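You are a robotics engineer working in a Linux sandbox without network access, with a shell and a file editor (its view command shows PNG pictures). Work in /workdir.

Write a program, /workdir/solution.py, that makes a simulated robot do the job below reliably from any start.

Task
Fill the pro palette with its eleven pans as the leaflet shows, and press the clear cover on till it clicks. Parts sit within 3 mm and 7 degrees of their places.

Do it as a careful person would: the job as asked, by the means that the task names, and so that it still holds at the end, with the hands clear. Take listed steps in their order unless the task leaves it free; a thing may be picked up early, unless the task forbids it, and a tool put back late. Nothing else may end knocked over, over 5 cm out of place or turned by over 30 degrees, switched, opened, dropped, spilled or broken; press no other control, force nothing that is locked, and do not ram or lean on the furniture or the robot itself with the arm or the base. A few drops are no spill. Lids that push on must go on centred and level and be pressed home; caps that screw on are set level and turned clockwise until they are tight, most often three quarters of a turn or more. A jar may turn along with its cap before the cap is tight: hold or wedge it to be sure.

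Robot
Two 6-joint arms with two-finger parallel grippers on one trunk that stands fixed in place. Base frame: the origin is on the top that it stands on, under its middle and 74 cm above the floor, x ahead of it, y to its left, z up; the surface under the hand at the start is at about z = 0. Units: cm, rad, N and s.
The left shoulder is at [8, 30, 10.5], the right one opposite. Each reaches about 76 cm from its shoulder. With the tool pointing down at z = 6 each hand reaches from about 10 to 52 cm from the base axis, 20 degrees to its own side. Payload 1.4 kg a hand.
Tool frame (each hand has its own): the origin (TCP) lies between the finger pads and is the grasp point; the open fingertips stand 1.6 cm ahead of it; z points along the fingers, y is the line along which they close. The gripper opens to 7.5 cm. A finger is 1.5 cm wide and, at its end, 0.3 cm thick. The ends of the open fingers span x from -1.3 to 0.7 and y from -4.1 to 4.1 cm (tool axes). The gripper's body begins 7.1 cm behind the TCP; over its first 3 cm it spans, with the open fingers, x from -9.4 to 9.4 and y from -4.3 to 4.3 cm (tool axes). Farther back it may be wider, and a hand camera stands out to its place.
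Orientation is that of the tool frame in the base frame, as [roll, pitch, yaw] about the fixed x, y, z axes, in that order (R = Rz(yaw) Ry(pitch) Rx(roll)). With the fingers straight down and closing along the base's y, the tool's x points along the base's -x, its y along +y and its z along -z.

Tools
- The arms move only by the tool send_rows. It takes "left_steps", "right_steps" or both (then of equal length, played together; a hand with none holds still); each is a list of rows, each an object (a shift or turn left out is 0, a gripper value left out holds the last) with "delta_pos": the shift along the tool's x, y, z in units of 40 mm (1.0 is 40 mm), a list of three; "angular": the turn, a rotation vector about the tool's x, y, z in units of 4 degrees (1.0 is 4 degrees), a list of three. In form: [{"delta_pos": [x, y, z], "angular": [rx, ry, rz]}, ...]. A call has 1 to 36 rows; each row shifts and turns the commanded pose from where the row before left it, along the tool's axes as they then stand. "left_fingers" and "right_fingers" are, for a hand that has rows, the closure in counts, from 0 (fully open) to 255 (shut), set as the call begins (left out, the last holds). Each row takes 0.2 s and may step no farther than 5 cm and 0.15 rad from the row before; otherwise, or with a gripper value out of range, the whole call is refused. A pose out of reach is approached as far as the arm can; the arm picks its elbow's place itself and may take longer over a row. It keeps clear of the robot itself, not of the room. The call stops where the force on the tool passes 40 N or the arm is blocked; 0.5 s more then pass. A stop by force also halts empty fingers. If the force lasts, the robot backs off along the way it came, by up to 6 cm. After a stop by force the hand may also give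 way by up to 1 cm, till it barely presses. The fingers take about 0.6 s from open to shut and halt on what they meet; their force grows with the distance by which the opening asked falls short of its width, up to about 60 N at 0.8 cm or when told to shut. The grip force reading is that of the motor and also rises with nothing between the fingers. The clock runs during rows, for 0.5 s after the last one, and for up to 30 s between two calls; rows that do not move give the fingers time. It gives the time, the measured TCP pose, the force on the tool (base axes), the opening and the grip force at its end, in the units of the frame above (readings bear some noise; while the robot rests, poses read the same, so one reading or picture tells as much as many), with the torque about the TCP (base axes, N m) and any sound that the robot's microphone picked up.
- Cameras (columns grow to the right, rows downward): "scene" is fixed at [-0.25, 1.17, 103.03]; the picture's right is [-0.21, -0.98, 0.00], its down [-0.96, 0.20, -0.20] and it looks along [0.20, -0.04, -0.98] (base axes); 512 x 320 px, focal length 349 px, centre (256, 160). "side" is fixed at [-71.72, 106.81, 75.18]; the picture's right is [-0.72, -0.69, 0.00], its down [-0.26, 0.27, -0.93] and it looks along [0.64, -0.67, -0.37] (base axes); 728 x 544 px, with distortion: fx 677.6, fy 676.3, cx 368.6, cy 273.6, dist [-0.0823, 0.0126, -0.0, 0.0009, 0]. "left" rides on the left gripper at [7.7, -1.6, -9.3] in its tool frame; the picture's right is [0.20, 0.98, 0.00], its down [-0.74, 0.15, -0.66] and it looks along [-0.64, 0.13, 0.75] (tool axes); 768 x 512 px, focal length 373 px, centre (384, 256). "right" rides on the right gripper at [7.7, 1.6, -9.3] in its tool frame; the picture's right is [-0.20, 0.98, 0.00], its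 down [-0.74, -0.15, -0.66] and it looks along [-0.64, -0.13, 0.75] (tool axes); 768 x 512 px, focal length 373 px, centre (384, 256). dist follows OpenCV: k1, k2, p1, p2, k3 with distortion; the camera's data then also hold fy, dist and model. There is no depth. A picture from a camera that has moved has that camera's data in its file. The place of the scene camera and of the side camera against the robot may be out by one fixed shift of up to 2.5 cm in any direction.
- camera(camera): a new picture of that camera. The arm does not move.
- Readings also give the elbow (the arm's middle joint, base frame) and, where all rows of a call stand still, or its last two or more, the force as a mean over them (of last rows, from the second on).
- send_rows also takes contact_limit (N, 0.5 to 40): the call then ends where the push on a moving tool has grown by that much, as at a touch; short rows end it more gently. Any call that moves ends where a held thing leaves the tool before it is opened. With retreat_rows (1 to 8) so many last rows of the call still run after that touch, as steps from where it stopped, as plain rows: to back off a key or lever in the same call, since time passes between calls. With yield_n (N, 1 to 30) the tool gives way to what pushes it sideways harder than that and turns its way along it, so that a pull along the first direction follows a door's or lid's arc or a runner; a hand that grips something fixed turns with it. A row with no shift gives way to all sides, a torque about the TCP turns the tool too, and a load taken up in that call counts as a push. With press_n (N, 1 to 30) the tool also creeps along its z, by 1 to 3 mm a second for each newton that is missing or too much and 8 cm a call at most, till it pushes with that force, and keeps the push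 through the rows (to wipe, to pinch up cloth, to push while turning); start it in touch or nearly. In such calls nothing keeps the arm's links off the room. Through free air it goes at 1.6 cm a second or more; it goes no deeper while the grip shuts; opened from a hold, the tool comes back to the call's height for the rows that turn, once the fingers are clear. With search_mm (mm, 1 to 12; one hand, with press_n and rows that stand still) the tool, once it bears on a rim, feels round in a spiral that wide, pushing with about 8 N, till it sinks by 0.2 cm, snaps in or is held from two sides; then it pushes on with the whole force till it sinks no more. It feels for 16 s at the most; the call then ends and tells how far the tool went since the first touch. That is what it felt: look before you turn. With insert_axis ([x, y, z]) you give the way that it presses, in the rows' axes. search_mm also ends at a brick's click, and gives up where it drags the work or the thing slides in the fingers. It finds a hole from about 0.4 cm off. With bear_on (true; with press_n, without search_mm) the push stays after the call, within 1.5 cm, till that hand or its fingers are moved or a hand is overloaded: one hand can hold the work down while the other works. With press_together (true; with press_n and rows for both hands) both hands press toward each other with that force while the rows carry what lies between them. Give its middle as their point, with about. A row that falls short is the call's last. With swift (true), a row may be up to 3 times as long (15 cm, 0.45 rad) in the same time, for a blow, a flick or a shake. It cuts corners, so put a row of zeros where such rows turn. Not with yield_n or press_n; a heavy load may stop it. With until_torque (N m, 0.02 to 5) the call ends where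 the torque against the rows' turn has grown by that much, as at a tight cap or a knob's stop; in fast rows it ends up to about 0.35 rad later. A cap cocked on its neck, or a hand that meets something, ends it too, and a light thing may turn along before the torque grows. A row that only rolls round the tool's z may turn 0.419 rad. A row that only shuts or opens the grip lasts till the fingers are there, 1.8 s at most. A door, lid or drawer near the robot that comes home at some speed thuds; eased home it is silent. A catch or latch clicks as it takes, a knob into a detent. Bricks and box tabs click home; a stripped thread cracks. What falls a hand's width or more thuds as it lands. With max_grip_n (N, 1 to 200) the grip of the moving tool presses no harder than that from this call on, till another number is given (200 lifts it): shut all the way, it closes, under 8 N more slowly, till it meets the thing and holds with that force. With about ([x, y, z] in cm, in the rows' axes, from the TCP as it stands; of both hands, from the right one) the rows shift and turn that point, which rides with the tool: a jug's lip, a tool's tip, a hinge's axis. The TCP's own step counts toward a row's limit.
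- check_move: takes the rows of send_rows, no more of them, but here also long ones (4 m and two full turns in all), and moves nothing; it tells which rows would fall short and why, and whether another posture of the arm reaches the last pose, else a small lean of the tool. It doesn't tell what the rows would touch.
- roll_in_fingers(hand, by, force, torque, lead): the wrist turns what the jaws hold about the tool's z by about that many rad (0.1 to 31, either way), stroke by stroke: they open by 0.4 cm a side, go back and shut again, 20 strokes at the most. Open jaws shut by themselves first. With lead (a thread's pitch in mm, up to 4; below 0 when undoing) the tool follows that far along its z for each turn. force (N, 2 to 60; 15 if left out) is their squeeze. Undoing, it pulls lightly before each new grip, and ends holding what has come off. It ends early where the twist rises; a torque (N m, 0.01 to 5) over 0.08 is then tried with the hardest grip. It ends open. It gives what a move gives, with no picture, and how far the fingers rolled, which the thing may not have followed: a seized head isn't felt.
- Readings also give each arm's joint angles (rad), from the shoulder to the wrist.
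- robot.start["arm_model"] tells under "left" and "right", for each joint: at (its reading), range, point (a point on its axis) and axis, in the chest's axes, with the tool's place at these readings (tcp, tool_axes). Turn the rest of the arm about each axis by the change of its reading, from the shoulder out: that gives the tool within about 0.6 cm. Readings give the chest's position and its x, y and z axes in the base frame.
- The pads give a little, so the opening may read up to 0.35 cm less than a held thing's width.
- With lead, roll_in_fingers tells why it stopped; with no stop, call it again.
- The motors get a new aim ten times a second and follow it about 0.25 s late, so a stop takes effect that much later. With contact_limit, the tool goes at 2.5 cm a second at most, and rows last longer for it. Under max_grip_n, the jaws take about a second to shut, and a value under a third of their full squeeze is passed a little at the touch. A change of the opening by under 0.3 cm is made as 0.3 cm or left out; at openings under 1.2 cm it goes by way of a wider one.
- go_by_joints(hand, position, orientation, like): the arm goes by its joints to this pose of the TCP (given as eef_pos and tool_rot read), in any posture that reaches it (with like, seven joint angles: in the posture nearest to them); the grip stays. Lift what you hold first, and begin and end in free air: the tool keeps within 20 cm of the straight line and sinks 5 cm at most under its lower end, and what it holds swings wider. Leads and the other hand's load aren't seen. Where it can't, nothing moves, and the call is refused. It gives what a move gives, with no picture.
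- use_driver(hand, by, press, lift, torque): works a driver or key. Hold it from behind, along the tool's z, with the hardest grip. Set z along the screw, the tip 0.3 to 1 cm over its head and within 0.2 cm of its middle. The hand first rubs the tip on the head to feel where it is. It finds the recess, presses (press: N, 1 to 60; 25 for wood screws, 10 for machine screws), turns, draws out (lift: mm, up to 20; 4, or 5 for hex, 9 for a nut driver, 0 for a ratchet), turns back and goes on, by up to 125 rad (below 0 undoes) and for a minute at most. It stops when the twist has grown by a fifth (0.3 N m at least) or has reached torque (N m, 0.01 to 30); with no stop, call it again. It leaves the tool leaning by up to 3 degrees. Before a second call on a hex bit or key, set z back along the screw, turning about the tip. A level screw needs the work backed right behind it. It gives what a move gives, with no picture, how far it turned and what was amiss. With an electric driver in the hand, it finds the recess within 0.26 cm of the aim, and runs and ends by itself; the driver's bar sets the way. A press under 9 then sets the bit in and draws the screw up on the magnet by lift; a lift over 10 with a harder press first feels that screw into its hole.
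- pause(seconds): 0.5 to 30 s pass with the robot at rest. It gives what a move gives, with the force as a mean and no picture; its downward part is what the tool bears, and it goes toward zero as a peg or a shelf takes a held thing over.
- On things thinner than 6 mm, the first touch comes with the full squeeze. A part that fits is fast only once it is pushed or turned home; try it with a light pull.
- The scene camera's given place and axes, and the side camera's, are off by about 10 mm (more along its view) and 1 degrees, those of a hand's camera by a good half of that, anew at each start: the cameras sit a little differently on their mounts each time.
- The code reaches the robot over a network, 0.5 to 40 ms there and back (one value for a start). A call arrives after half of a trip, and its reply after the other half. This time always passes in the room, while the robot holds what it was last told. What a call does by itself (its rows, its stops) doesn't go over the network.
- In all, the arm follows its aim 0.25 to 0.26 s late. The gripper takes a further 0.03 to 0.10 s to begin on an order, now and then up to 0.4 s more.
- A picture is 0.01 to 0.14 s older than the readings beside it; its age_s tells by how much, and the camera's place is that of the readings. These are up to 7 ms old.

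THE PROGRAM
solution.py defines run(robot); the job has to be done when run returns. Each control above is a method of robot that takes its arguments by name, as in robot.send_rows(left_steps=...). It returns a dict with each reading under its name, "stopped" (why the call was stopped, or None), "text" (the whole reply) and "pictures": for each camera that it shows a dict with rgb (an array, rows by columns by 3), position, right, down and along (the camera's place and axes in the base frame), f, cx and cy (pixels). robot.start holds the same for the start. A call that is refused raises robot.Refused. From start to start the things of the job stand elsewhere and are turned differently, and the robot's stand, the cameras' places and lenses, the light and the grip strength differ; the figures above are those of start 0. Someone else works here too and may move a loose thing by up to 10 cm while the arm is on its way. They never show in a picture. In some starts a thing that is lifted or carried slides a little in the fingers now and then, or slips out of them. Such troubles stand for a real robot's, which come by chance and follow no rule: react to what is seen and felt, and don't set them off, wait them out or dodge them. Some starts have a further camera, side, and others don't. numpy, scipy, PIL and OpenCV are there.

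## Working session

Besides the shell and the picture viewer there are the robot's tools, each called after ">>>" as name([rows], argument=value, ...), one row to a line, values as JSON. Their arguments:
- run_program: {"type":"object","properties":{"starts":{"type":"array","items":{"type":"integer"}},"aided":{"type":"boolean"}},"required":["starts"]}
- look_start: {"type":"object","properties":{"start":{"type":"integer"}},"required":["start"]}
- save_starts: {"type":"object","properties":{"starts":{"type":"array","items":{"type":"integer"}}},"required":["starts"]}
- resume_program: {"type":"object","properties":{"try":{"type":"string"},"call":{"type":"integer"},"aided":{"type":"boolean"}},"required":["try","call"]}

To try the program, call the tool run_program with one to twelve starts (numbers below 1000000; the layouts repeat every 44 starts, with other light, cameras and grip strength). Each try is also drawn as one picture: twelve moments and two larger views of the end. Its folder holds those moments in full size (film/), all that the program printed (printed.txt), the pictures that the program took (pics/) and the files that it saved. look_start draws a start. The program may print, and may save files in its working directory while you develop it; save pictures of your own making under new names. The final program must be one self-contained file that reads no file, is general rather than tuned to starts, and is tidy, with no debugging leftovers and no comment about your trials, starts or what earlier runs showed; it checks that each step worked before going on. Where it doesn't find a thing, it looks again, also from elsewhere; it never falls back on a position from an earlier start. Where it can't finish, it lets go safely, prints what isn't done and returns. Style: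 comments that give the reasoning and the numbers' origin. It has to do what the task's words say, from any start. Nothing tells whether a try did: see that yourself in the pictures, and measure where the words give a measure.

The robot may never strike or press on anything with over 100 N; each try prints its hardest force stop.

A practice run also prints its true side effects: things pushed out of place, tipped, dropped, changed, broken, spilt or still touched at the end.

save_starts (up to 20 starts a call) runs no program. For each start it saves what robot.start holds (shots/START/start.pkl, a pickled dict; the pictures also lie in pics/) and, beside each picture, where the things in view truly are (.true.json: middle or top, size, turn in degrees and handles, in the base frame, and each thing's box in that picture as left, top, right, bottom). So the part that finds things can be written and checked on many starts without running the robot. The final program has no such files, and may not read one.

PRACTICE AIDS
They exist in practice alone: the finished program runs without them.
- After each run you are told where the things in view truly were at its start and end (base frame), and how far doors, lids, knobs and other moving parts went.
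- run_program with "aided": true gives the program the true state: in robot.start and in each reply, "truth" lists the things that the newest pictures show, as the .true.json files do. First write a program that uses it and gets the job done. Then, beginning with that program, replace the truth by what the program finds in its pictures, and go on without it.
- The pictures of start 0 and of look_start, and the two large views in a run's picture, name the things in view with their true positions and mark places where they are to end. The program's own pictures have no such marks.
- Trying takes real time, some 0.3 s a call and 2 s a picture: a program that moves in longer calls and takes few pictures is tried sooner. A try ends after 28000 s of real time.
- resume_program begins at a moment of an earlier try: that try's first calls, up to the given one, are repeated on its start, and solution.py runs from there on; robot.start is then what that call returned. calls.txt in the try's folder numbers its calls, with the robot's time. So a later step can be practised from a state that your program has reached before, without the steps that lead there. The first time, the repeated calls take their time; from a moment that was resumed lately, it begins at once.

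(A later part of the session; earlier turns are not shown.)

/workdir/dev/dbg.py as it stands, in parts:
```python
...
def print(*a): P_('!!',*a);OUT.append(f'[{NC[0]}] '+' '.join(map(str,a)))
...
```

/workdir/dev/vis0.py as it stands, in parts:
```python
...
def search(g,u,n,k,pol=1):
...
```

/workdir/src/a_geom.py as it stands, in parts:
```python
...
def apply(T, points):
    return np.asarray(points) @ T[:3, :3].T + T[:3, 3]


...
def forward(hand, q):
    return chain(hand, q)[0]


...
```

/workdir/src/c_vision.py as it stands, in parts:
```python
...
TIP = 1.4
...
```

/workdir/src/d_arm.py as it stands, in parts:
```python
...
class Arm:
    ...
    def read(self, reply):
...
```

```bash
cd /workdir/dev && cat > t37.py <<'EOF'
import sys,pickle,glob,numpy as np
src=''.join(open(f'/workdir/src/{f}.py').read() for f in ('a_geom','b_things'))
exec(src);TIP=1.4
np.set_printoptions(precision=2,suppress=True,linewidth=170)
def load(f):
    o=[];h=open(f,'rb')
    while True:
        try:o.append(pickle.load(h))
        except EOFError:return o
tip=lambda h,q:apply(forward(h,q),np.array([0,0,TIP]))
first=[];cor=[]
for run in sys.argv[1:]:
  for f in sorted(glob.glob(f'/workdir/runs/{int(run):03d}_start*/lag.pkl')):
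    L=load(f);k=0;fs=[]
    for i,r in enumerate(L):
        if not r['free'] and not r['held']:
            h=r['hand'];m=(tip(h,r['q'])-tip(h,r['goal']))[2]*10
            if L[i-1]['free']: first.append(m);fs.append(m)
            else:
                m0=(tip(h,r['q0'])-tip(h,r['goal']))[2]*10;cor.append((m0,m))
    print(f.split('/')[3],np.round(fs,1))
first=np.array(first);cor=np.array(cor)
print('first',first.mean(),first.std(),np.percentile(first,[2,10,25,50,75,90,98]))
for name,s in (('up',cor[:,0]<0),('down',cor[:,0]>0)):
    print(name,s.sum(),'before',np.percentile(cor[s,0],[10,25,50,75,90]),'after',np.percentile(cor[s,1],[2,10,25,50,75,90,98]))
EOF
python t37.py 22 25; cd ../runs;  for s in 28 30 33 36 17; do echo "== $s"; grep -n -B9 -A3 -E "!! Setback: .* didn't go" 025_start$s/dbg.txt | cut -c1-200; done
```

```text
022_start1 [ 1.1 -0.8  0.4  0.8  0.3  0.8  2.6 -0.8 -1.1 -1.3 -0.3 -0.5 -0.7 -0.4  0.3]
022_start10 [ 1.1  0.7  0.2  0.7  1.4 -0.4 -0.  -0.2 -0.5 -2.   0.1  0.4  0.   0.7 -0.3 -0.9]
022_start11 [ 1.4  2.3  0.2  0.6 -0.7  0.8  0.8  2.3 -0.4 -1.1  1.8  0.6  3.1  0.7 -1.3]
022_start13 [ 1.5 -0.1  2.2  0.4  0.4 -0.   1.3 -1.5 -0.6  0.4 -0.3  0.3  1.5 -0.6 -0.4 -2.7]
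022_start14 [-1.1 -0.2  0.2 -0.2  0.8 -0.1  0.7  0.9 -0.8  0.  -0.2  2.6  2.5 -0.2  0.2]
022_start16 [-0.6 -3.4 -0.5  1.5  1.7  0.2 -0.8  0.4 -0.2 -0.6 -0.   1.7 -0.7  0.5 -1.4  4.6  0.3]
022_start17 [ 0.5 -1.2  0.9  1.5  1.7 -0.8  1.3 -0.9  3.1  2.5  0.7 -0.1  2.5 -0.1  1.  -0.3]
022_start19 [ 1.5 -0.6  0.1 -0.6 -1.2  0.1 -1.3 -0.8 -0.4 -0.3  0.1 -4.6 -1.8 -0.6 -0.9  0.2]
022_start25 [ 0.7  0.6  0.8  0.8  1.  -0.2  0.3  1.2  1.   0.4 -2.2  0.2 -0.7  0.8 -1.1]
022_start40 [-2.3 -0.9  0.4  4.1 -0.8 -0.7  1.   0.8  1.8  0.1  0.  -1.6  0.4  0.   0.2  0.7 -1.1 -0.5 -0.8]
022_start8 [-0.7 -0.3 -1.2 -0.5  1.6  0.4 -0.5  0.8 -0.9  1.4 -0.5 -0.4 -0.5  0.7  0.8 -1.6 -0.1]
022_start9 [-0.4  0.5  0.6 -0.8  0.2  0.9 -0.3 -1.4 -1.7 -0.2  0.  -0.1 -0.9 -1.2 -0.6]
025_start17 [ 0.6  1.6  0.9  0.2  0.3 -0.9  1.2 -0.7 -1.1  3.5 -1.2 -1.1 -0.5  1.6  0.5]
025_start19 [ 1.3  0.1 -0.4 -0.3  1.1 -1.8 -0.8  2.3 -0.6  0.2 -1.1 -0.3  0.6  0.   0.5  0.6]
025_start28 [-1.1  0.5 -3.4 -0.1 -0.1  0.4 -0.2 -1.  -0.   0.3 -0.6 -0.1 -0.4  0.5 -0.1 -0.9 -0.4 -0.9  0.3 -0.5 -0. ]
025_start29 [-0.1  1.4 -2.3  1.6  1.2 -1.9  0.3  1.   0.1 -0.4 -0.1 -0.6  1.9 -1.5  0.1 -0.5  0.  -1.3]
025_start30 [-0.2 -0.1  0.1 -2.6 -2.   0.5  0.1  1.4  1.   0.3  0.7  0.5  0.1 -1.4 -0.3  0.4 -2.3 -0.6  0.2 -0.1]
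025_start31 [ 1.8 -0.5 -0.2 -2.6 -1.4 -0.7 -2.8  1.2  0.3  4.1  0.8 -2.3 -2.6  0.  -2.1 -1.8 -0.8 -0.6  0.5  0.4]
025_start33 [-1.2 -4.2 -0.6 -1.1 -0.3  3.9 -0.1  1.5 -0.6 -0.1 -0.1  0.9  0.4  0.4 -1.4  0.5 -0.7 -2.1]
025_start35 [ 0.   0.2  0.6 -0.7 -0.2  1.6  1.9  3.8 -1.2 -0.   0.7 -0.4  0.1  0.3]
025_start36 [ 0.1  1.   0.5  2.1  1.5  0.9  2.1 -1.  -1.1 -0.3  0.1  0.2 -0.5  0.1  1.   0.3  0.1]
025_start39 [-1.5  2.5  1.4 -1.3 -0.4  0.6  0.1 -1.9 -1.1  1.4 -0.3 -1.4 -0.6]
025_start42 [ 0.5  0.   0.9  2.3  1.   3.5 -0.9  1.3 -2.4  2.   0.2 -0.3 -1.1 -0.7 -0. ]
025_start43 [ 2.5 -1.   1.4  0.   0.8  0.7  1.3  0.2  1.   0.7 -3.7  0.8 -0.3 -1.2]
first 0.050896537297379515 1.2465459475090468 [-2.61 -1.27 -0.65  0.03  0.74  1.5   3.08]
up 100 before [-3.7  -2.7  -2.05 -1.57 -1.36] after [-5.48 -3.7  -2.92 -1.7  -1.03  0.28  2.19]
down 92 before [1.12 1.29 1.59 2.25 3.07] after [-3.45 -1.81 -0.5   0.88  1.34  2.06  2.88]
== 28
88-[224] look 52 r [ 22.4 -16.6   6.9] pal 0.86/421 s0.9 corr 0.03 0.1 
89-[224]    home purple shadow pan True 0.03 -0.01 0.6 0.0
90-[224] grip teal shadow pan at [42.  15.4  1.1] tilt 0 left pitch 8 gap 4.4 cost 0.2 direct cpu 28
91-[227] look 53 l [41.3 15.3  6.8]  - 
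92-[233] look 54 l [ 21.9 -12.7   7.5] pal 0.95/249 s2.7 corr 0.29 0.4 held d 0.37 0.9 depth 0.92 aside 0.41 up 3.39 tilt 0.9 turn 0.0
93-[235] look 55 l [ 22.2 -12.5   4.5] pal 0.91/165 s3.2 corr 0.26 0.3 held d 0.02 0.1 depth 0.91 aside 0.08 up 0.42 tilt 0.1 turn 0.0
94-[242]       trim 6 miss mm [0.2 0.1] height 0.77
95-[243]       entered teal shadow pan aside 0.27 up 0.61 stretch 1.000
96-[244] look 56 l [ 22.3 -12.8   4.7] pal 0.93/194 s2.2 corr 0.13 0.2 held d 0.03 0.2 depth 0.93 aside 0.23 up 0.63 tilt 1.2 turn 0.0
97:[245] !! Setback: the teal shadow pan didn't go into its seat
98-[247] look 57 l [ 22.3 -12.5   8. ] pal 0.94/265 s0.7 corr 0.02 0.1 held d 0.01 0.1 depth 0.94 aside 0.08 up 3.95 tilt 0.2 turn 0.0
99-[249] look 58 l [22.1 -3.6  7.3] pal 0.86/113 s6.2 corr 0.20 0.2 held d 0.00 0.3 depth 0.94 aside 9.00 up 3.22 tilt 0.7 turn 0.0
100-[253] grip teal shadow pan at [22.2 -3.9  2.2] tilt 0 right pitch 0 gap 4.4 cost 0.0 direct cpu 30
--
121-[318] look 72 l [36.6 15.7  6.9]  - 
122-[324] look 73 l [12.8 -6.8  7.7] pal 0.97/139 s3.4 corr 0.20 0.2 held d 0.25 1.1 depth 0.86 aside 23.27 up 3.42 tilt 1.1 turn 0.0
123-[328] grip yellow shadow pan at [13.  -6.8  1.4] tilt 0 right pitch 0 gap 4.4 cost 0.0 direct cpu 38
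124-[331] look 74 r [12.8 -6.8  6.8]  - 
125-[337] look 75 r [ 22.4 -28.3   7.9] pal 1.00/329 s4.0 corr 0.13 0.2 held d 0.28 0.7 depth 0.97 aside 0.37 up 3.77 tilt 0.3 turn 0.0
126-[339] look 76 r [ 22.4 -28.2   5.1] pal 0.98/307 s2.4 corr 0.03 0.1 held d 0.01 0.4 depth 0.97 aside 0.30 up 1.01 tilt 2.0 turn 0.0
127-[340]       trim 0 miss mm [ 0.1 -0.2] height 0.20
128-[341]       entered yellow shadow pan aside 0.12 up 0.69 stretch 1.000
129-[342] look 77 r [ 22.3 -28.    4.8] pal 0.98/282 s3.5 corr 0.04 0.1 held d 0.00 0.2 depth 0.97 aside 0.11 up 0.72 tilt 0.9 turn 0.0
130:[343] !! Setback: the yellow shadow pan didn't go into its seat
131-[345] look 78 r [ 22.2 -28.1   8.2] pal 1.00/329 s2.0 corr 0.03 0.0 held d 0.01 0.2 depth 0.97 aside 0.03 up 4.10 tilt 0.2 turn 0.0
132-[347] look 79 r [ 39.7 -28.2   7.2]  - held d 0.03 0.3 depth 1.00 aside 17.50 up 3.33 tilt 0.3 turn 0.0
133-[351] grip yellow shadow pan at [ 39.8 -28.3   2.2] tilt 0 right pitch -8 gap 4.4 cost 0.2 direct cpu 40
== 30
25-[51] look 17 r [ 23.1 -22.3   4.9]  - held d 0.02 0.2 depth 0.61 aside 0.03 up 0.53 tilt 0.4 turn 0.2
26-[54] look 18 r [ 23.2 -22.3   5.3]  - held d 0.03 0.3 depth 0.63 aside 0.15 up 0.98 tilt 1.4 turn 0.1
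27-[59]       trim 5 miss mm [0.2 0.2] height 0.28
28-[60]       entered highlighter pan aside 0.07 up 0.55 stretch 1.000
29-[61] look 19 r [ 23.1 -22.3   4.9]  - held d 0.01 0.2 depth 0.63 aside 0.07 up 0.54 tilt 0.8 turn 0.2
30-[64] look 20 r [ 23.2 -22.3   5.3]  - held d 0.01 0.6 depth 0.63 aside 0.14 up 0.94 tilt 1.3 turn 0.2
31-[65]       trim 1 miss mm [0.1 0. ] height 0.28
32-[66]       entered highlighter pan aside 0.03 up 0.58 stretch 0.999
33-[67] look 21 r [ 23.1 -22.3   4.9]  - held d 0.00 0.2 depth 0.64 aside 0.03 up 0.58 tilt 0.4 turn 0.1
34:[68] !! Setback: the highlighter pan didn't go into its seat
35-[70] look 22 r [ 22.8 -21.8   8.5] pal 1.00/253 s6.7 corr 0.59 2.2 held d 0.02 1.1 depth 0.61 aside 2.82 up 4.08 tilt 0.8 turn 0.3
36-[72] look 23 r [ 34.8 -20.6   7.7]  - held d 0.01 0.4 depth 0.62 aside 9.28 up 3.40 tilt 0.7 turn 27.5
37-[76] grip highlighter pan at [ 34.8 -20.6   2.2] tilt 0 right pitch -8 gap 4.4 cost 0.2 direct cpu 21
== 33
105-[296] look 59 r [ 21.4 -18.8   7.6] pal 0.93/323 s7.2 corr 0.18 0.1 held d 0.22 1.2 depth 0.93 aside 0.31 up 3.52 tilt 1.0 turn 0.0
106-[298] look 60 r [ 21.9 -18.5   5.2] pal 0.92/308 s3.7 corr 0.07 0.2 held d 0.01 0.4 depth 0.94 aside 0.36 up 1.05 tilt 1.5 turn 0.0
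107-[305]       trim 6 miss mm [0.2 0. ] height 0.23
108-[306]       entered yellow shadow pan aside 0.08 up 0.59 stretch 1.000
109-[307] look 61 r [ 21.6 -18.5   4.8] pal 0.92/289 s4.9 corr 0.11 0.1 held d 0.02 3.5 depth 0.94 aside 0.13 up 0.70 tilt 4.0 turn 0.0
110-[310] look 62 r [ 21.7 -18.3   4.9] pal 0.93/300 s3.5 corr 0.06 0.2 held d 0.04 0.2 depth 0.97 aside 0.24 up 0.81 tilt 1.0 turn 0.0
111-[316]       trim 6 miss mm [-0.  -0.1] height 0.24
112-[317]       entered yellow shadow pan aside 0.11 up 0.71 stretch 1.000
113-[318] look 63 r [ 21.7 -18.5   4.8] pal 0.93/289 s3.3 corr 0.07 0.1 held d 0.02 0.5 depth 0.95 aside 0.09 up 0.75 tilt 1.2 turn 0.0
114:[319] !! Setback: the yellow shadow pan didn't go into its seat
115-[321] look 64 r [ 21.6 -18.4   8. ] pal 0.96/315 s2.9 corr 0.04 0.0 held d 0.02 0.4 depth 0.97 aside 0.06 up 3.90 tilt 0.3 turn 0.0
116-[323] look 65 r [12.  -6.1  7.2] pal 0.89/319 s2.1 corr 0.07 0.2 held d 0.04 0.4 depth 1.01 aside 15.60 up 3.00 tilt 1.0 turn 0.0
117-[327] grip yellow shadow pan at [12.1 -6.6  1.4] tilt 0 right pitch 8 gap 4.4 cost 0.2 direct cpu 39
== 36
96-[257] look 54 r [ 22.9 -13.8   6.9] pal 0.80/364 s5.1 corr 0.12 0.4 
97-[257]    home teal shadow pan True 0.05 -0.18 0.3 0.0
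98-[257] grip yellow shadow pan at [33.9 -7.1  1.9] tilt 0 right pitch 0 gap 4.4 cost 0.0 direct cpu 27
99-[259] look 55 r [33.9 -7.   7. ]  - 
100-[265] look 56 r [ 22.  -28.9   7.9] pal 0.97/331 s3.8 corr 0.13 0.2 held d 0.31 0.9 depth 0.99 aside 0.18 up 3.77 tilt 0.4 turn 0.0
101-[267] look 57 r [ 22.2 -28.9   5.2] pal 0.94/305 s3.3 corr 0.07 0.2 held d 0.01 0.4 depth 1.00 aside 0.23 up 1.15 tilt 1.9 turn 0.0
102-[270]       trim 2 miss mm [-0.3  0. ] height 0.16
103-[271]       entered yellow shadow pan aside 0.04 up 0.36 stretch 1.000
104-[272] look 58 r [ 22.  -28.8   4.4] pal 0.93/281 s2.2 corr 0.03 0.1 held d 0.00 0.1 depth 1.00 aside 0.08 up 0.37 tilt 0.1 turn 0.0
105:[273] !! Setback: the yellow shadow pan didn't go into its seat
106-[275] look 59 r [ 22.4 -28.7   8.2] pal 0.97/338 s2.3 corr 0.04 0.0 held d 0.00 0.1 depth 1.00 aside 0.23 up 4.11 tilt 0.1 turn 0.0
107-[277] look 60 r [ 39.8 -29.5   6.9]  - held d 0.02 0.1 depth 1.01 aside 17.65 up 3.13 tilt 0.6 turn 0.0
108-[281] grip yellow shadow pan at [ 39.7 -29.5   2.2] tilt 0 right pitch 0 gap 4.4 cost 0.0 direct cpu 29
== 17
92-[212] look 53 r [ 22.8 -28.5   7.4] pal 0.91/324 s4.8 corr 0.18 0.2 held d 0.44 0.9 depth 1.19 aside 0.39 up 3.56 tilt 0.9 turn 0.0
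93-[214] look 54 r [ 24.3 -43.1   6.5]  - held d 0.03 0.4 depth 1.22 aside 14.67 up 2.69 tilt 0.2 turn 0.0
94-[218] grip yellow shadow pan at [ 24.  -42.9   2.2] tilt 0 right pitch 0 gap 4.4 cost 0.0 direct cpu 26
95-[220] look 55 r [ 24.1 -42.7   6.7]  - 
96-[226] look 56 r [ 23.  -28.2   7.5] pal 0.90/373 s4.9 corr 0.14 0.3 held d 0.28 1.2 depth 1.01 aside 0.13 up 3.43 tilt 0.7 turn 0.0
97-[228] look 57 r [ 23.1 -28.4   4.9] pal 0.86/322 s4.2 corr 0.04 0.1 held d 0.02 0.8 depth 1.00 aside 0.34 up 0.88 tilt 2.3 turn 0.0
98-[234]       trim 5 miss mm [-0.2  0.2] height 0.28
99-[235]       entered yellow shadow pan aside 0.05 up 0.34 stretch 1.000
100-[236] look 58 r [ 22.9 -28.3   4.4] pal 0.88/307 s3.0 corr 0.04 0.1 held d 0.01 0.3 depth 1.01 aside 0.03 up 0.36 tilt 0.5 turn 0.0
101:[237] !! Setback: the yellow shadow pan didn't go into its seat
102-[239] look 59 r [ 23.  -28.3   8.1] pal 0.86/376 s3.0 corr 0.05 0.1 held d 0.01 0.4 depth 1.01 aside 0.08 up 4.05 tilt 0.3 turn 0.0
103-[241] look 60 r [ 24.  -43.2   7.1]  - held d 0.01 0.4 depth 1.01 aside 14.98 up 3.03 tilt 1.2 turn 0.0
104-[245] grip yellow shadow pan at [ 24.1 -43.1   2.2] tilt 0 right pitch -8 gap 4.4 cost 0.2 direct cpu 27
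```

```bash
cd /workdir/dev && cat > t38.py <<'EOF'
import glob,re,sys,collections,numpy as np
R=[]
for n in sys.argv[1:]:
  for f in sorted(glob.glob(f'/workdir/runs/{int(n):03d}_start*/dbg.txt')):
    d=None;pitch=0
    for l in open(f):
        m=re.search(r'pitch (\S+)',l)
        if m: pitch=int(m[1])
        m=re.search(r'depth (\S+)',l)
        if m: d=float(m[1])
        m=re.search(r'entered (.*) aside (\S+) up (\S+)',l)
        if m and m[1]!='cover': R.append((d,float(m[3]),pitch,m[1][:4],f.split('/')[3]))
R.sort()
for lo in np.arange(.2,1.25,.05):
    s=[r for r in R if lo<=r[0]<lo+.05]
    if s: print(f'{lo:.2f}',' '.join(f'{r[1]:.2f}{r[3][0]}{"" if r[2]==0 else "/"+str(r[2])}' for r in sorted(s,key=lambda r:r[1])))
EOF
python t38.py 25; sed -n 120,181p ../src/c_vision.py
```

```text
0.20 -0.00h/-8
0.40 -0.05p -0.03h/8
0.45 -0.11t -0.08h -0.05c/15 -0.00c 0.03r/-8 0.03t 0.55h
0.50 -0.11p -0.05p -0.03p -0.02h 0.04y/-8
0.55 -0.11p -0.04g -0.03p -0.03c -0.03g 0.00h -0.00p -0.00h 0.01c 0.02h/-8 0.02g 0.03f/8 0.03p 0.08t 0.08f/8 0.52h
0.60 -0.07p -0.06p -0.04b -0.04h -0.03f -0.01p -0.01t -0.00g/8 0.02o 0.05r/-8 0.06c/8 0.08y/8 0.55h 0.56h 0.57g 0.58h 0.58h
0.65 -0.07p -0.07h -0.06p -0.06p -0.05g -0.03b -0.02b -0.02f -0.02o -0.01r -0.01o/8 -0.00h -0.00c 0.00t 0.01r/8 0.01p 0.03p 0.03b 0.04t/8 0.11b 0.13y/-8 0.13o/8 0.13y/-8 0.32y/8
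0.70 -0.03c -0.02o -0.02h -0.02t -0.01c -0.00o 0.01c 0.01p 0.01p 0.03o 0.03o 0.05b 0.06g/8 0.06b 0.07r 0.15y 0.47o
0.75 0.01g 0.01t 0.02g 0.02c 0.02o 0.05o 0.06p 0.06y 0.07c 0.07y 0.08o 0.08b 0.09b 0.11r 0.15y 0.19t
0.80 0.00f 0.01h 0.03r 0.06y 0.09p 0.10b 0.11y 0.11p 0.14y 0.18r/8 0.42h 0.82y/8
0.85 0.06p 0.09p 0.09r 0.11g 0.11r 0.12b 0.12r 0.13f 0.15f 0.16f 0.16r 0.18o 0.26t/15
0.90 0.11f 0.11g 0.14f 0.15t 0.15t 0.18b 0.29f 0.29p 0.59y 0.61t/8
0.95 0.11f 0.20g 0.23c 0.69y 0.71y
1.00 0.26g 0.28y 0.34y 0.36y
        n = edges.in_picture(T)[1]
        u = project(apply(T, edges.points)[None] + shifts[:, None]).astype(np.float32)
        along_x, along_y = (cv2.remap(g, u[..., 0], u[..., 1], cv2.INTER_NEAREST) for g in (gx, gy))
        rise = np.einsum("ijk,jk->ij", along_x, n[:, :1] * edges.rises) + np.einsum("ijk,jk->ij", along_y, n[:, 1:] * edges.rises)
        score = np.clip(rise, -cap, cap).mean(1)
        if score.max() > best_score:
            best, best_score = frame(p=shifts[score.argmax()]) @ T, score.max()
    return best


# ---------------------------------------------------------------- the fingers in the picture
# Corners of one finger as (x, outward from its pad, z) in the tool frame, triangulated from both
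# hand cameras: the tip's three, then two up the edge that faces the camera, two up the far edge.
FINGER = np.array([[0.495, 0.001, 1.385], [0.565, 0.268, 1.422], [-0.541, 0, 1.37],
                   [0.575, 0.753, -1.336], [0.59, 1.859, -4.0], [-1.873, 0.008, -0.1], [-3.779, 0.14, -2.2]])
TIP = 1.4


def nominal_mount(hand):
    """The hand camera in the tool frame, as the robot's description gives it."""
    s = SIDE[hand]
    along = unit([-0.643, 0.133 * s, 0.754])
    right = np.array([0.2035 * s, 0.979, 0])
    right = unit(right - along * (right @ along))
    return frame(np.array([right, np.cross(along, right), along]).T, [7.73, -1.59 * s, -9.32])


def finger_edges(gap):
    """The outline of the open, dark fingers against a lighter ground."""
    points, along, out = [], [], []
    for s in (1, -1):
        corner = FINGER * [1, s, 1] + [0, s * gap / 2, 0]
        for a, b, count, start, end, way in ((0, 1, 2, 0.3, 0.7, (0, 0, 1)), (1, 3, 10, 0.1, 0.93, (0, s, 0)),
                                             (3, 4, 12, 0.07, 1, (0, s, 0)), (0, 2, 5, 0.2, 0.85, (0, -s, 0)),
                                             (2, 5, 8, 0.12, 1, (0, -s, 0)), (5, 6, 8, 0, 1, (0, -s, 0))):
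            points.append(corner[a] + np.linspace(start, end, count)[:, None] * (corner[b] - corner[a]))
            along += [corner[b] - corner[a]] * count
            out += [way] * count
    return Edges(np.vstack(points), np.array(out, float), GREY, np.array(along))


def finger_mask(mount, gap):
    """What the fingers and the gripper's body hide."""
    mask = np.zeros((HEIGHT, WIDTH), np.uint8)
    tip = np.vstack([FINGER[[0, 1, 2, 3, 5]], [[0.6, 0, -1.4], [-0.55, 0.27, 1.4], [-2.9, 0.75, -1.3]]])
    root = np.vstack([FINGER[[3, 4, 5, 6]], [[0.6, 0, -1.4], [0.7, 0, -6.5], [0.7, 2.6, -5.6], [-8.2, 0, -7]]])
    for s, part in itertools.product((1, -1), (tip, root)):
        cover_up(mask, apply(inv(mount), part * [1, s, 1] + [0, s * gap / 2, 0]))
    mask[430:] = 1
    return mask


def prepare(rgb):
    return cv2.GaussianBlur(np.asarray(rgb, np.float32), (0, 0), 0.6)


def fit_mount(hand, image, gap):
    """The tool's pose before its camera, from the open fingers' outline."""
    edges, free = finger_edges(gap), np.zeros((HEIGHT, WIDTH), np.uint8)
    shifts = grid(span(1.75, 0.125), span(1.75, 0.125), span(2.2, 0.2))
    guess = slide(image, free, edges, [inv(nominal_mount(hand))], shifts, 2.5, 0.06)
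    return Fit(image, free, edges, guess, [0.5, 0.5, 0.5, 0.008, 0.008, 0.008], (10, 6, 3, 2, 2), 6)
```

```bash
cd /workdir && cat src/e_find.py src/b_things.py
```

```text
# ---------------------------------------------------------------- finding things

GAMMA = 1.6  # blur mixes light, not pixel values: at this gamma a colour's edge shows where it truly is


class View:
    """A hand-camera picture, white-balanced on the grey fingers, with the readings that go with it."""

    def __init__(self, arm, rgb):
        self.hand, self.calibration, self.q, self.slack = arm.hand, arm.calibration, arm.q, arm.slack
        self.mask = finger_mask(self.calibration.mount(self.hand), arm.gap)
        image = prepare(rgb)
        white = image[:400][cv2.erode(self.mask, np.ones((25, 25), np.uint8))[:400] > 0].mean(0)
        clipped, image = np.clip((image - 244) / 8, 0, 1), image * (white.mean() / white)
        self.image = image + clipped * (image.max(2, keepdims=True) - image)  # or overexposed white would come out tinted
        self.light = np.percentile(self.image[self.mask == 0].mean(1), 85)

    @property
    def camera(self):
        q = self.q + self.calibration.error(self.hand, self.q, self.slack)
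        return forward(self.hand, q) @ self.calibration.mount(self.hand)

    def linear(self):
        return 200 * (np.maximum(self.image, 0) / 200) ** GAMMA

    def on_plane(self, pixels, z):
        """Where the rays through these pixels meet a level plane (far off if they miss it)."""
        camera = self.camera
        rays = np.c_[(pixels - CENTRE) / FOCAL, np.ones(len(pixels))] @ camera[:3, :3].T
        return camera[:3, 3] + rays * (z - camera[2, 3]) / np.minimum(rays[:, 2:], -0.01)

    def scan(self, evidence, points, weights, places, yaws):
        """For a model stood at each yaw and place on the table, the evidence at its points."""
        back = inv(self.camera)
        evidence = (evidence * (self.mask == 0)).astype(np.float32)
        origins = apply(back, np.c_[places, np.zeros(len(places))]).astype(np.float32)
        scores = []
        for yaw in yaws:
            P = origins[:, None] + (points @ (back[:3, :3] @ rz(yaw)).T).astype(np.float32)
            u = np.where(P[..., 2:] > 2, project(P), -9).astype(np.float32)
            scores.append(cv2.remap(evidence, u[..., 0], u[..., 1], cv2.INTER_NEAREST) @ weights)
        return np.array(scores)


def workplace(step):
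    """Places on the table that an arm can reach (60 cm from its axis, with the hand tilted out)."""
    places = grid(np.arange(TABLE_BACK, 64, step), span(72, step))
    reach = np.min([np.linalg.norm(places - shoulder(hand)[:2], axis=1) for hand in SIDE], 0)
    return places[(reach < 60) & (reach > 8)]


def best_places(scores, places, yaws, count):
    """The best (score, place, yaw) of a scan, clearly apart from each other."""
    scores, best = scores.copy(), []
    for _ in range(count):
        i, j = np.unravel_index(scores.argmax(), scores.shape)
        best.append((scores[i, j], places[j], yaws[i]))
        scores[np.ix_(np.abs(wrap(yaws - yaws[i], np.pi)) < 0.4, np.linalg.norm(places - places[j], axis=1) < 4)] = -np.inf
    return best


def spread_of(fit):
    """How well the picture alone fixes a fit's place (cm)."""
    return np.sqrt(np.trace(np.linalg.inv(fit.information + np.diag([1e-2] * 3 + [1e2] * 3))[:3, :3]))


def palette_edges(pans, eye):
    """The palette's outline as seen from `eye` (its frame), its empty wells and its seated pans."""
    rims = [(INSERT_HALF, 0, 0.4), (CASE_HALF, -CASE_EDGE, 0.5), (CASE_HALF, BOARD_TOP - PALETTE_TOP, 2.2)]
    rims = [Edges(*rectangle(*half, z, 20, corner), GREY) for half, z, corner in rims]
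    # On each side only the rim that stands out farthest, seen from there, meets the light board.
    outermost = np.argmax([((rim.points - eye) * rim.out).sum(1) / (eye[2] - rim.points[:, 2]) for rim in rims], 0)
    edges = rims[0][outermost == 0] + rims[1][outermost == 1] + rims[2][outermost == 2]
    for pan in pans:
        if pan.seated:
            points, out = pan.outline(-PAN_RIM)
            edges += Edges(apply(pan.seat, points), out, -chroma(pan.colour), ceiling=0, play=WELL_PLAY)
        else:
            points, out = pan.outline(WELL_PLAY, SEAT_DEPTH - PAN_HEIGHT)
            edges += Edges(apply(pan.seat, points), out, GREY)
    return edges


def fit_palette(view, pans, guess, mask, reaches):
    edges = palette_edges(pans, inv(guess)[:3, 3])
    behind_pans = np.zeros_like(mask)
    for pan in pans:
        if pan.seated:
            cover_up(behind_pans, apply(guess @ pan.seat, pan.hull(0.1)))
    edges = edges[visible(behind_pans, edges.in_picture(guess)[0]) | (edges.points[:, 2] > 0)]
    return Fit(view.image, mask, edges, guess, [1, 1, 1, 0.06, 0.06, 0.06], reaches, view.light / 100)


def refit_palette(view, pans, guess, mask):
    """The palette's fit from a guess that may be 3 cm and 8 degrees out."""
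    edges = palette_edges(pans, inv(guess)[:3, 3])[::3]
    turned = [guess @ frame(rz(yaw)) for yaw in span(8, 2) * DEG]
    guess = slide(view.image, mask, edges, turned, grid(span(3, 0.25), span(3, 0.25), span(2.4, 1.2)), 2, 0.04)
    return fit_palette(view, pans, guess, mask, (10, 7, 5, 3, 2, 2))


def find_palette(view, pans):
    """A dark oblong with a light surround, proved by its wells. Returns its fit, or None."""
    dark = np.clip((0.62 - cv2.GaussianBlur(view.image[..., 0], (0, 0), 3) / view.light) / 0.15, -1, 1)
    inside = np.c_[grid(span(5.4, 1.8), span(8.4, 2.1)), np.full(63, PALETTE_TOP)]
    around = rectangle(CASE_HALF[0] + 2.2, CASE_HALF[1] + 2.2, BOARD_TOP + 1, 12, 0.5)[0]
    weights = np.r_[np.full(len(inside), 0.6 / len(inside)), np.full(len(around), -0.4 / len(around))]
    places, yaws = workplace(1.5), np.arange(-90, 90, 10) * DEG
    for score, place, yaw in best_places(view.scan(dark, np.vstack([inside, around]), weights, places, yaws), places, yaws, 2):
        for turn in (0, np.pi) if score > 0.45 else ():
            fit = refit_palette(view, pans, inv(view.camera) @ frame(rz(yaw + turn), (*place, PALETTE_TOP)), view.mask)
            if fit.match > 0.68 and fit.seen > 200:
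                return fit
    return None


def find_leaflet(views):
    """The leaflet's pose, from its pattern of dark pictures in all these views; or None."""
    left, up = grid(span(27, 1.5), np.arange(1.5, 26, 1.5)).T
    printed = sum(dark * (left > a) * (left < b) * (up > c) * (up < d) for a, b, c, d, dark in LEAFLET_PRINT)
    points, weights = on_leaflet(left, up), (printed - printed.mean()) / np.sum((printed - printed.mean()) ** 2)
    darkness = []
    for view in views:
        grey = cv2.GaussianBlur(view.image.mean(2), (0, 0), 3)
        darkness.append(np.clip(1 - grey / np.maximum(cv2.dilate(grey, np.ones((91, 91), np.uint8)), 1), 0, 0.6) - 0.15)
    places, yaws = grid(np.arange(36, 62, 1.5), span(48, 1.5)), span(12, 6) * DEG
    for step in (0.4, None):
        scores = sum(view.scan(dark, points, weights, places, yaws) for view, dark in zip(views, darkness))
        score, place, yaw = best_places(scores, places, yaws, 1)[0]
        if step:
            places, yaws = place + grid(span(2, step), span(2, step)), yaw + span(4.5, 1.5) * DEG
    return frame(rz(yaw), (*place, 0)) if score > 0.3 else None  # a view of the whole sheet would score 1


def fit_cover(view, guess, spread, reaches):
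    """Fits both edges of the gold band; the clear body itself hardly shows."""
    inner = np.array(CASE_HALF) - BAND_WIDTH
    edges = Edges(*rectangle(*CASE_HALF, 0, 30, 0.5), -chroma(GOLD)) + Edges(*rectangle(*inner, 0, 30, 0.5), chroma(GOLD))
    return Fit(view.image, view.mask, edges, guess, spread, reaches, view.light / 120)


def find_cover(view, places, height):
    """A thin gold frame at about this height. Returns its fit, or None."""
    gold = (view.image @ chroma(GOLD).astype(np.float32)) / (view.image.mean(2) + 20)
    band = np.clip(cv2.morphologyEx(cv2.GaussianBlur(gold, (0, 0), 1), cv2.MORPH_TOPHAT, np.ones((23, 23), np.uint8)) / 0.09 - 0.4, 0, 1)
    points = rectangle(*CASE_HALF, height, 16, 0.5)[0]
    weights, yaws = np.full(len(points), 1 / len(points)), np.arange(-90, 90, 6) * DEG
    wide, narrow = (cv2.GaussianBlur(cv2.dilate(band, np.ones((k, k), np.uint8)), (0, 0), k / 4) - 0.3 for k in (19, 7))
    best = None
    for score, place, yaw in best_places(view.scan(wide, points, weights, places, yaws), places, yaws, 4):
        if score < 0.12:
            break
        near, turns = place + grid(span(1.6, 0.2), span(1.6, 0.2)), yaw + span(6, 1.5) * DEG
        _, place, yaw = best_places(view.scan(narrow, points, weights, near, turns), near, turns, 1)[0]
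        guess = inv(view.camera) @ frame(rz(yaw), (*place, height))
        fit = fit_cover(view, guess, [1, 1, 0.6, 0.06, 0.06, 0.08], (16, 12, 8, 5, 3, 2, 2))
        if fit.match > 0.65 and fit.seen > 100 and spread_of(fit) < 0.5:
            if best is None or fit.match ** 2 * fit.seen > best.match ** 2 * best.seen:
                best = fit
    return best


def tint(colour):
    """A colour's hue and saturation as a point in a plane, whatever its brightness."""
    r, g, b = colour / max(np.mean(colour), 1)
    return np.array([r - (g + b) / 2, 0.866 * (g - b)])


def tint_error(pan, colour):
    """Under 1 for the pan's own colour. Its hue holds to a few degrees, but glare pales it, a dark one to under half."""
    own, seen = tint(pan.colour), tint(colour)
    own = own * np.clip(seen @ own / (own @ own), 1 / (1 + (76 / pan.colour.mean()) ** 2.2), 1)
    return np.linalg.norm(seen - own) / (0.06 + 0.24 * np.linalg.norm(own))


def fit_pan(view, pan, guess, shift_by, lift_by, tilt_by, reaches, held=False):
    """Fits the edge between a pan's colour and its metal rim."""
    spread = [shift_by, shift_by, lift_by, tilt_by, tilt_by, 1e-3 if pan.is_round else 0.3]
    weakest = 0.6 + 0.025 * np.linalg.norm(pan.colour - pan.colour.mean())
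    outline = pan.outline(-(SQUARE_RIM if len(pan.symmetry) == 4 and not held else PAN_RIM))
    edges = Edges(*outline, -chroma(pan.colour), ceiling=0)
    if np.linalg.norm(guess[:3, 3]) < 23:
        # This near, the rim is wide enough to show its own tint and, round a dark pan, its brightness.
        # That counts: a tenth of a pixel is 0.25 mm in a held pan's distance.
        metal, colour = unit(METAL ** GAMMA), pan.colour ** GAMMA
        edges = Edges(*outline, unit(metal * (colour @ metal) - colour) + 0.15 * metal * np.clip(2 - pan.colour.mean() / 80, 0, 1))
    fit = Fit(view.linear, view.mask * (not held), edges, guess, spread, reaches, weakest)  # the fingers hide none of a held one
    inner = project(apply(fit.pose, pan.outline(-0.7)[0]))
    colours = sample(view.image, inner[None])[0][visible(view.mask, inner)]
    lit = colours[np.argsort(-colours.sum(1))[:len(colours) // (3 if held else 1)]]  # the fingers' shade drains the colour
    if len(colours) < 10 or fit.seen < 16 or tint_error(pan, np.median(lit, 0)) > 1:
        fit.match = 0.0
    return fit


def even_patches(view):
    """The outline and colour of each patch of even colour, at three tolerances."""
    soft = cv2.GaussianBlur(view.image, (0, 0), 0.9)
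    slope = np.hypot(cv2.Sobel(soft, cv2.CV_32F, 1, 0), cv2.Sobel(soft, cv2.CV_32F, 0, 1)).max(2) / 8 / view.light
    for limit in (0.018, 0.009, 0.04):
        even = cv2.morphologyEx(((slope < limit) & (view.mask == 0)).astype(np.uint8), cv2.MORPH_OPEN, np.ones((2, 2), np.uint8))
        _, labels, boxes, _ = cv2.connectedComponentsWithStats(even, connectivity=4)
        for label, (x, y, w, h, area) in enumerate(boxes):
            if label and 20 < area < 60000 and area > 0.25 * w * h:
                patch = labels[y:y + h, x:x + w] == label
                outline = cv2.convexHull(cv2.findNonZero(patch.astype(np.uint8)))[:, 0] + [x, y]
                yield outline, np.median(soft[y:y + h, x:x + w][patch], 0)


def find_pans(view, pans, ground, hidden):
    """Each of these pans that shows in the view, with its fit.

    ground(point) is the height of what a pan would lie on there; hidden(eye, point) rules out
    places behind the leaflet, whose print shows pans too.
    """
    camera, found = view.camera, {}
    for outline, colour in even_patches(view):
        for pan in pans:
            shade = colour.mean() / pan.colour.mean() * 190 / max(view.light, 150)  # 0.8 to 1.75 for a true pan, by the light's angle
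            if tint_error(pan, colour) > 1 or not 0.55 < shade < 2 or (pan in found and found[pan].match > 0.9):
                continue
            middle = view.on_plane(outline, BOARD_TOP + PAN_HEIGHT).mean(0)
            top = ground(middle) + PAN_HEIGHT
            (x, y), size, angle = cv2.minAreaRect(view.on_plane(outline, top)[:, :2].astype(np.float32))
            middle = np.array([x, y, top])
            distance = np.linalg.norm(middle - camera[:3, 3])
            # The patch lacks the blurred border, some 3 px wide.
            scale = (np.sort(size) + 6 * distance / FOCAL) / (2 * np.array(pan.half))
            if distance > 60 or scale[0] < 0.45 or scale[1] < 0.6 or scale.max() > 1.8 or hidden(camera[:3, 3], middle):
                continue
            guess = inv(camera) @ frame(rz((angle + 90 * (size[0] > size[1])) * DEG), middle)
            fit = fit_lying_pan(view, pan, guess)
            if fit.match > max(0.8, found[pan].match if pan in found else 0):
                found[pan] = fit
    return found


def fit_lying_pan(view, pan, guess):
    """Most pans lie flat, but one may lean on the board's edge or on the rim of a well."""
    reach = int(np.clip(0.45 * FOCAL / guess[2, 3], 4, 12))
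    reaches = (reach, reach, (reach + 2) // 2, 2, 2)
    flat = fit_pan(view, pan, guess, 1, 0.4, 0.015, reaches)
    free = fit_pan(view, pan, flat.pose, 1, 0.5, 0.3, reaches[2:])
    if flat.match > 0.85 and (free.match < flat.match - 0.1 or tilt_of(view.camera @ free.pose) < 5 * DEG):
        return flat
    for way in np.arange(4) * np.pi / 2 if free.match < 0.9 else ():
        leaning = guess @ to_pose([0, 0, 0, 0.45 * np.cos(way), 0.45 * np.sin(way), 0])
        free = max(free, fit_pan(view, pan, leaning, 1, 0.5, 0.3, reaches), key=lambda fit: fit.match)
    return free if tilt_of(view.camera @ free.pose) < 55 * DEG else flat


# ---------------------------------------------------------------- the things
# Sizes (cm) were measured in hand-camera pictures. Each thing's frame has z up and its origin in
# the middle of its top face; the leaflet's lies in the middle of its foot.

TABLE_BACK = -5.0                 # the table ends a little behind the post's foot
BOARD_TOP = 0.8
BOARD_HALF, BOARD_MIDDLE = (14.0, 28.0), 5.0   # its brackets hold the palette 5 cm off its middle
PALETTE_TOP = 2.8
INSERT_HALF = (6.265, 9.465)      # the palette's raised middle, which holds the wells
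CASE_HALF = (6.6, 9.8)            # the palette's outline, and the cover's
CASE_EDGE = 0.95                  # how far under the top that outline shows
PAN_HEIGHT = 1.4
PAN_RIM = 0.155                   # bare metal round the colour
SQUARE_RIM = 0.145                # as it shows on a square pan, unless the fingers shade it
METAL = np.array([0.97, 1, 1.04])  # its tint
WELL_PLAY = 0.04                  # a well is this much wider than its pan on each side
SEAT_DEPTH = 0.6                  # how far a pan sinks into its well, and the cover over the insert
COVER_HEIGHT = 2.0                # without its handle
BAND_WIDTH = 0.32                 # the gold frame on its top
HANDLE_HALF, HANDLE_HEIGHT = (0.8, 2.25), 1.4
GOLD = np.array([178.0, 155, 88])
LEAFLET_HALF, LEAFLET_LENGTH, LEAFLET_LEAN = 21.0, 30.7, 30 * DEG
# The leaflet's eight pictures: from, to (to the left), from, to (up the sheet), darkness.
LEAFLET_PRINT = [(11.3, 20, 3, 11.3, 0.45), (1, 9.4, 3.5, 7.5, 0.3), (-9.2, -0.9, 5.2, 9.7, 0.6),
                 (-19.7, -10.6, 3.9, 10, 0.65), (11, 19, 17.2, 22, 0.8), (1, 9.3, 16.9, 22, 0.45),
                 (-9.2, -0.9, 16.9, 22, 0.45), (-19.2, -10.9, 16.9, 22, 0.45)]


def circle(radius, z=0.0, count=40):
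    """Points on an outline and their outward normals."""
    a = (np.arange(count) + 0.5) * 2 * np.pi / count
    out = np.c_[np.cos(a), np.sin(a), np.zeros(count)]
    return radius * out + [0, 0, z], out


def rectangle(half_x, half_y, z=0.0, count=10, corner=0.3):
    """As circle(), with `count` points a side and none within `corner` of a corner."""
    points, normals = [], []
    for nx, ny in ((1, 0), (0, 1), (-1, 0), (0, -1)):
        along = np.linspace(-1, 1, count)[:, None] * ((half_y if nx else half_x) - corner)
        points.append([nx * half_x, ny * half_y, z] + along * [-ny, nx, 0])
        normals.append(np.tile([nx, ny, 0.0], (count, 1)))
    return np.vstack(points), np.vstack(normals)


class Part:
    """A pan or the cover: a flat block that has a seat on the palette."""

    def __init__(self, name, colour, half, height, seat, is_round=False):
        self.name, self.colour, self.half, self.height = name, np.array(colour, float), half, height
        self.is_round, self.is_cover = is_round, name == "cover"
        self.seat = shift(*seat, height - SEAT_DEPTH)  # its pose in the palette's frame when it is home
        self.pose = None                               # where it was last seen, in the base frame
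        self.doubt = np.inf                            # and how far that may be out
        self.seated = False

    def note(self, pose, doubt):
        """Takes a new sighting, turned as nearly like the last one as its symmetry allows."""
        if self.is_round:
            pose = pose @ frame(rz(-yaw_of(pose)))
        elif self.pose is not None:
            pose = max((pose @ frame(rz(turn)) for turn in self.symmetry), key=lambda T: T[:3, 0] @ self.pose[:3, 0])
        self.pose, self.doubt = level(pose) if tilt_of(pose) < 2.5 * DEG else pose, doubt

    def outline(self, grow=0.0, z=0.0):
        if self.is_round:
            return circle(self.half[0] + grow, z)
        return rectangle(self.half[0] + grow, self.half[1] + grow, z)

    def hull(self, grow=0.0):
        if self.is_round:
            ring = circle(self.half[0] + grow, 0, 12)[0]
        else:
            ring = rectangle(self.half[0] + grow, self.half[1] + grow, 0, 4, 0)[0]
        return np.vstack([ring, ring - [0, 0, self.height]])

    @property
    def symmetry(self):
        """The turns about z after which it looks the same."""
        count = 24 if self.is_round else 4 if self.half[0] == self.half[1] else 2
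        return np.arange(count) * 2 * np.pi / count


def make_pans():
    """The pans in the leaflet's order (its steps 2 to 5), each with the well that it shows for it.

    The palette's x runs from the row of small round wells to the big ones. The colours are RGB
    in pictures that are balanced so that the fingers come out grey.
    """
    small, big, oblong = (1.4, 1.4), (2.6, 2.6), (1.4, 2.6)
    table = [("highlighter", (218, 213, 197), oblong, (4.1, -6.4), False),
             ("contour", (82, 56, 47), oblong, (4.1, -0.2), False),
             ("face powder", (174, 147, 117), big, (3.0, 6.3), True),
             ("orange lip", (190, 106, 51), small, (0, -7.6), False),
             ("pink lip", (203, 126, 164), small, (0, -3.3), False),
             ("red lip", (148, 47, 53), small, (0, 1.0), False),
             ("green shadow", (89, 119, 47), small, (-4.2, 0), True),
             ("purple shadow", (97, 60, 144), small, (-4.2, 3.8), True),
             ("teal shadow", (43, 133, 134), small, (-4.2, 7.6), True),
             ("yellow shadow", (200, 173, 49), small, (-4.2, -7.6), True),
             ("blue shadow", (49, 69, 148), small, (-4.2, -3.8), True)]
    return [Part(name + " pan", colour, half, PAN_HEIGHT, well, is_round) for name, colour, half, well, is_round in table]


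def on_leaflet(left, up):
    """Points of the leaning sheet in the leaflet's frame."""
    return np.c_[up * np.sin(LEAFLET_LEAN), left, up * np.cos(LEAFLET_LEAN)]
```

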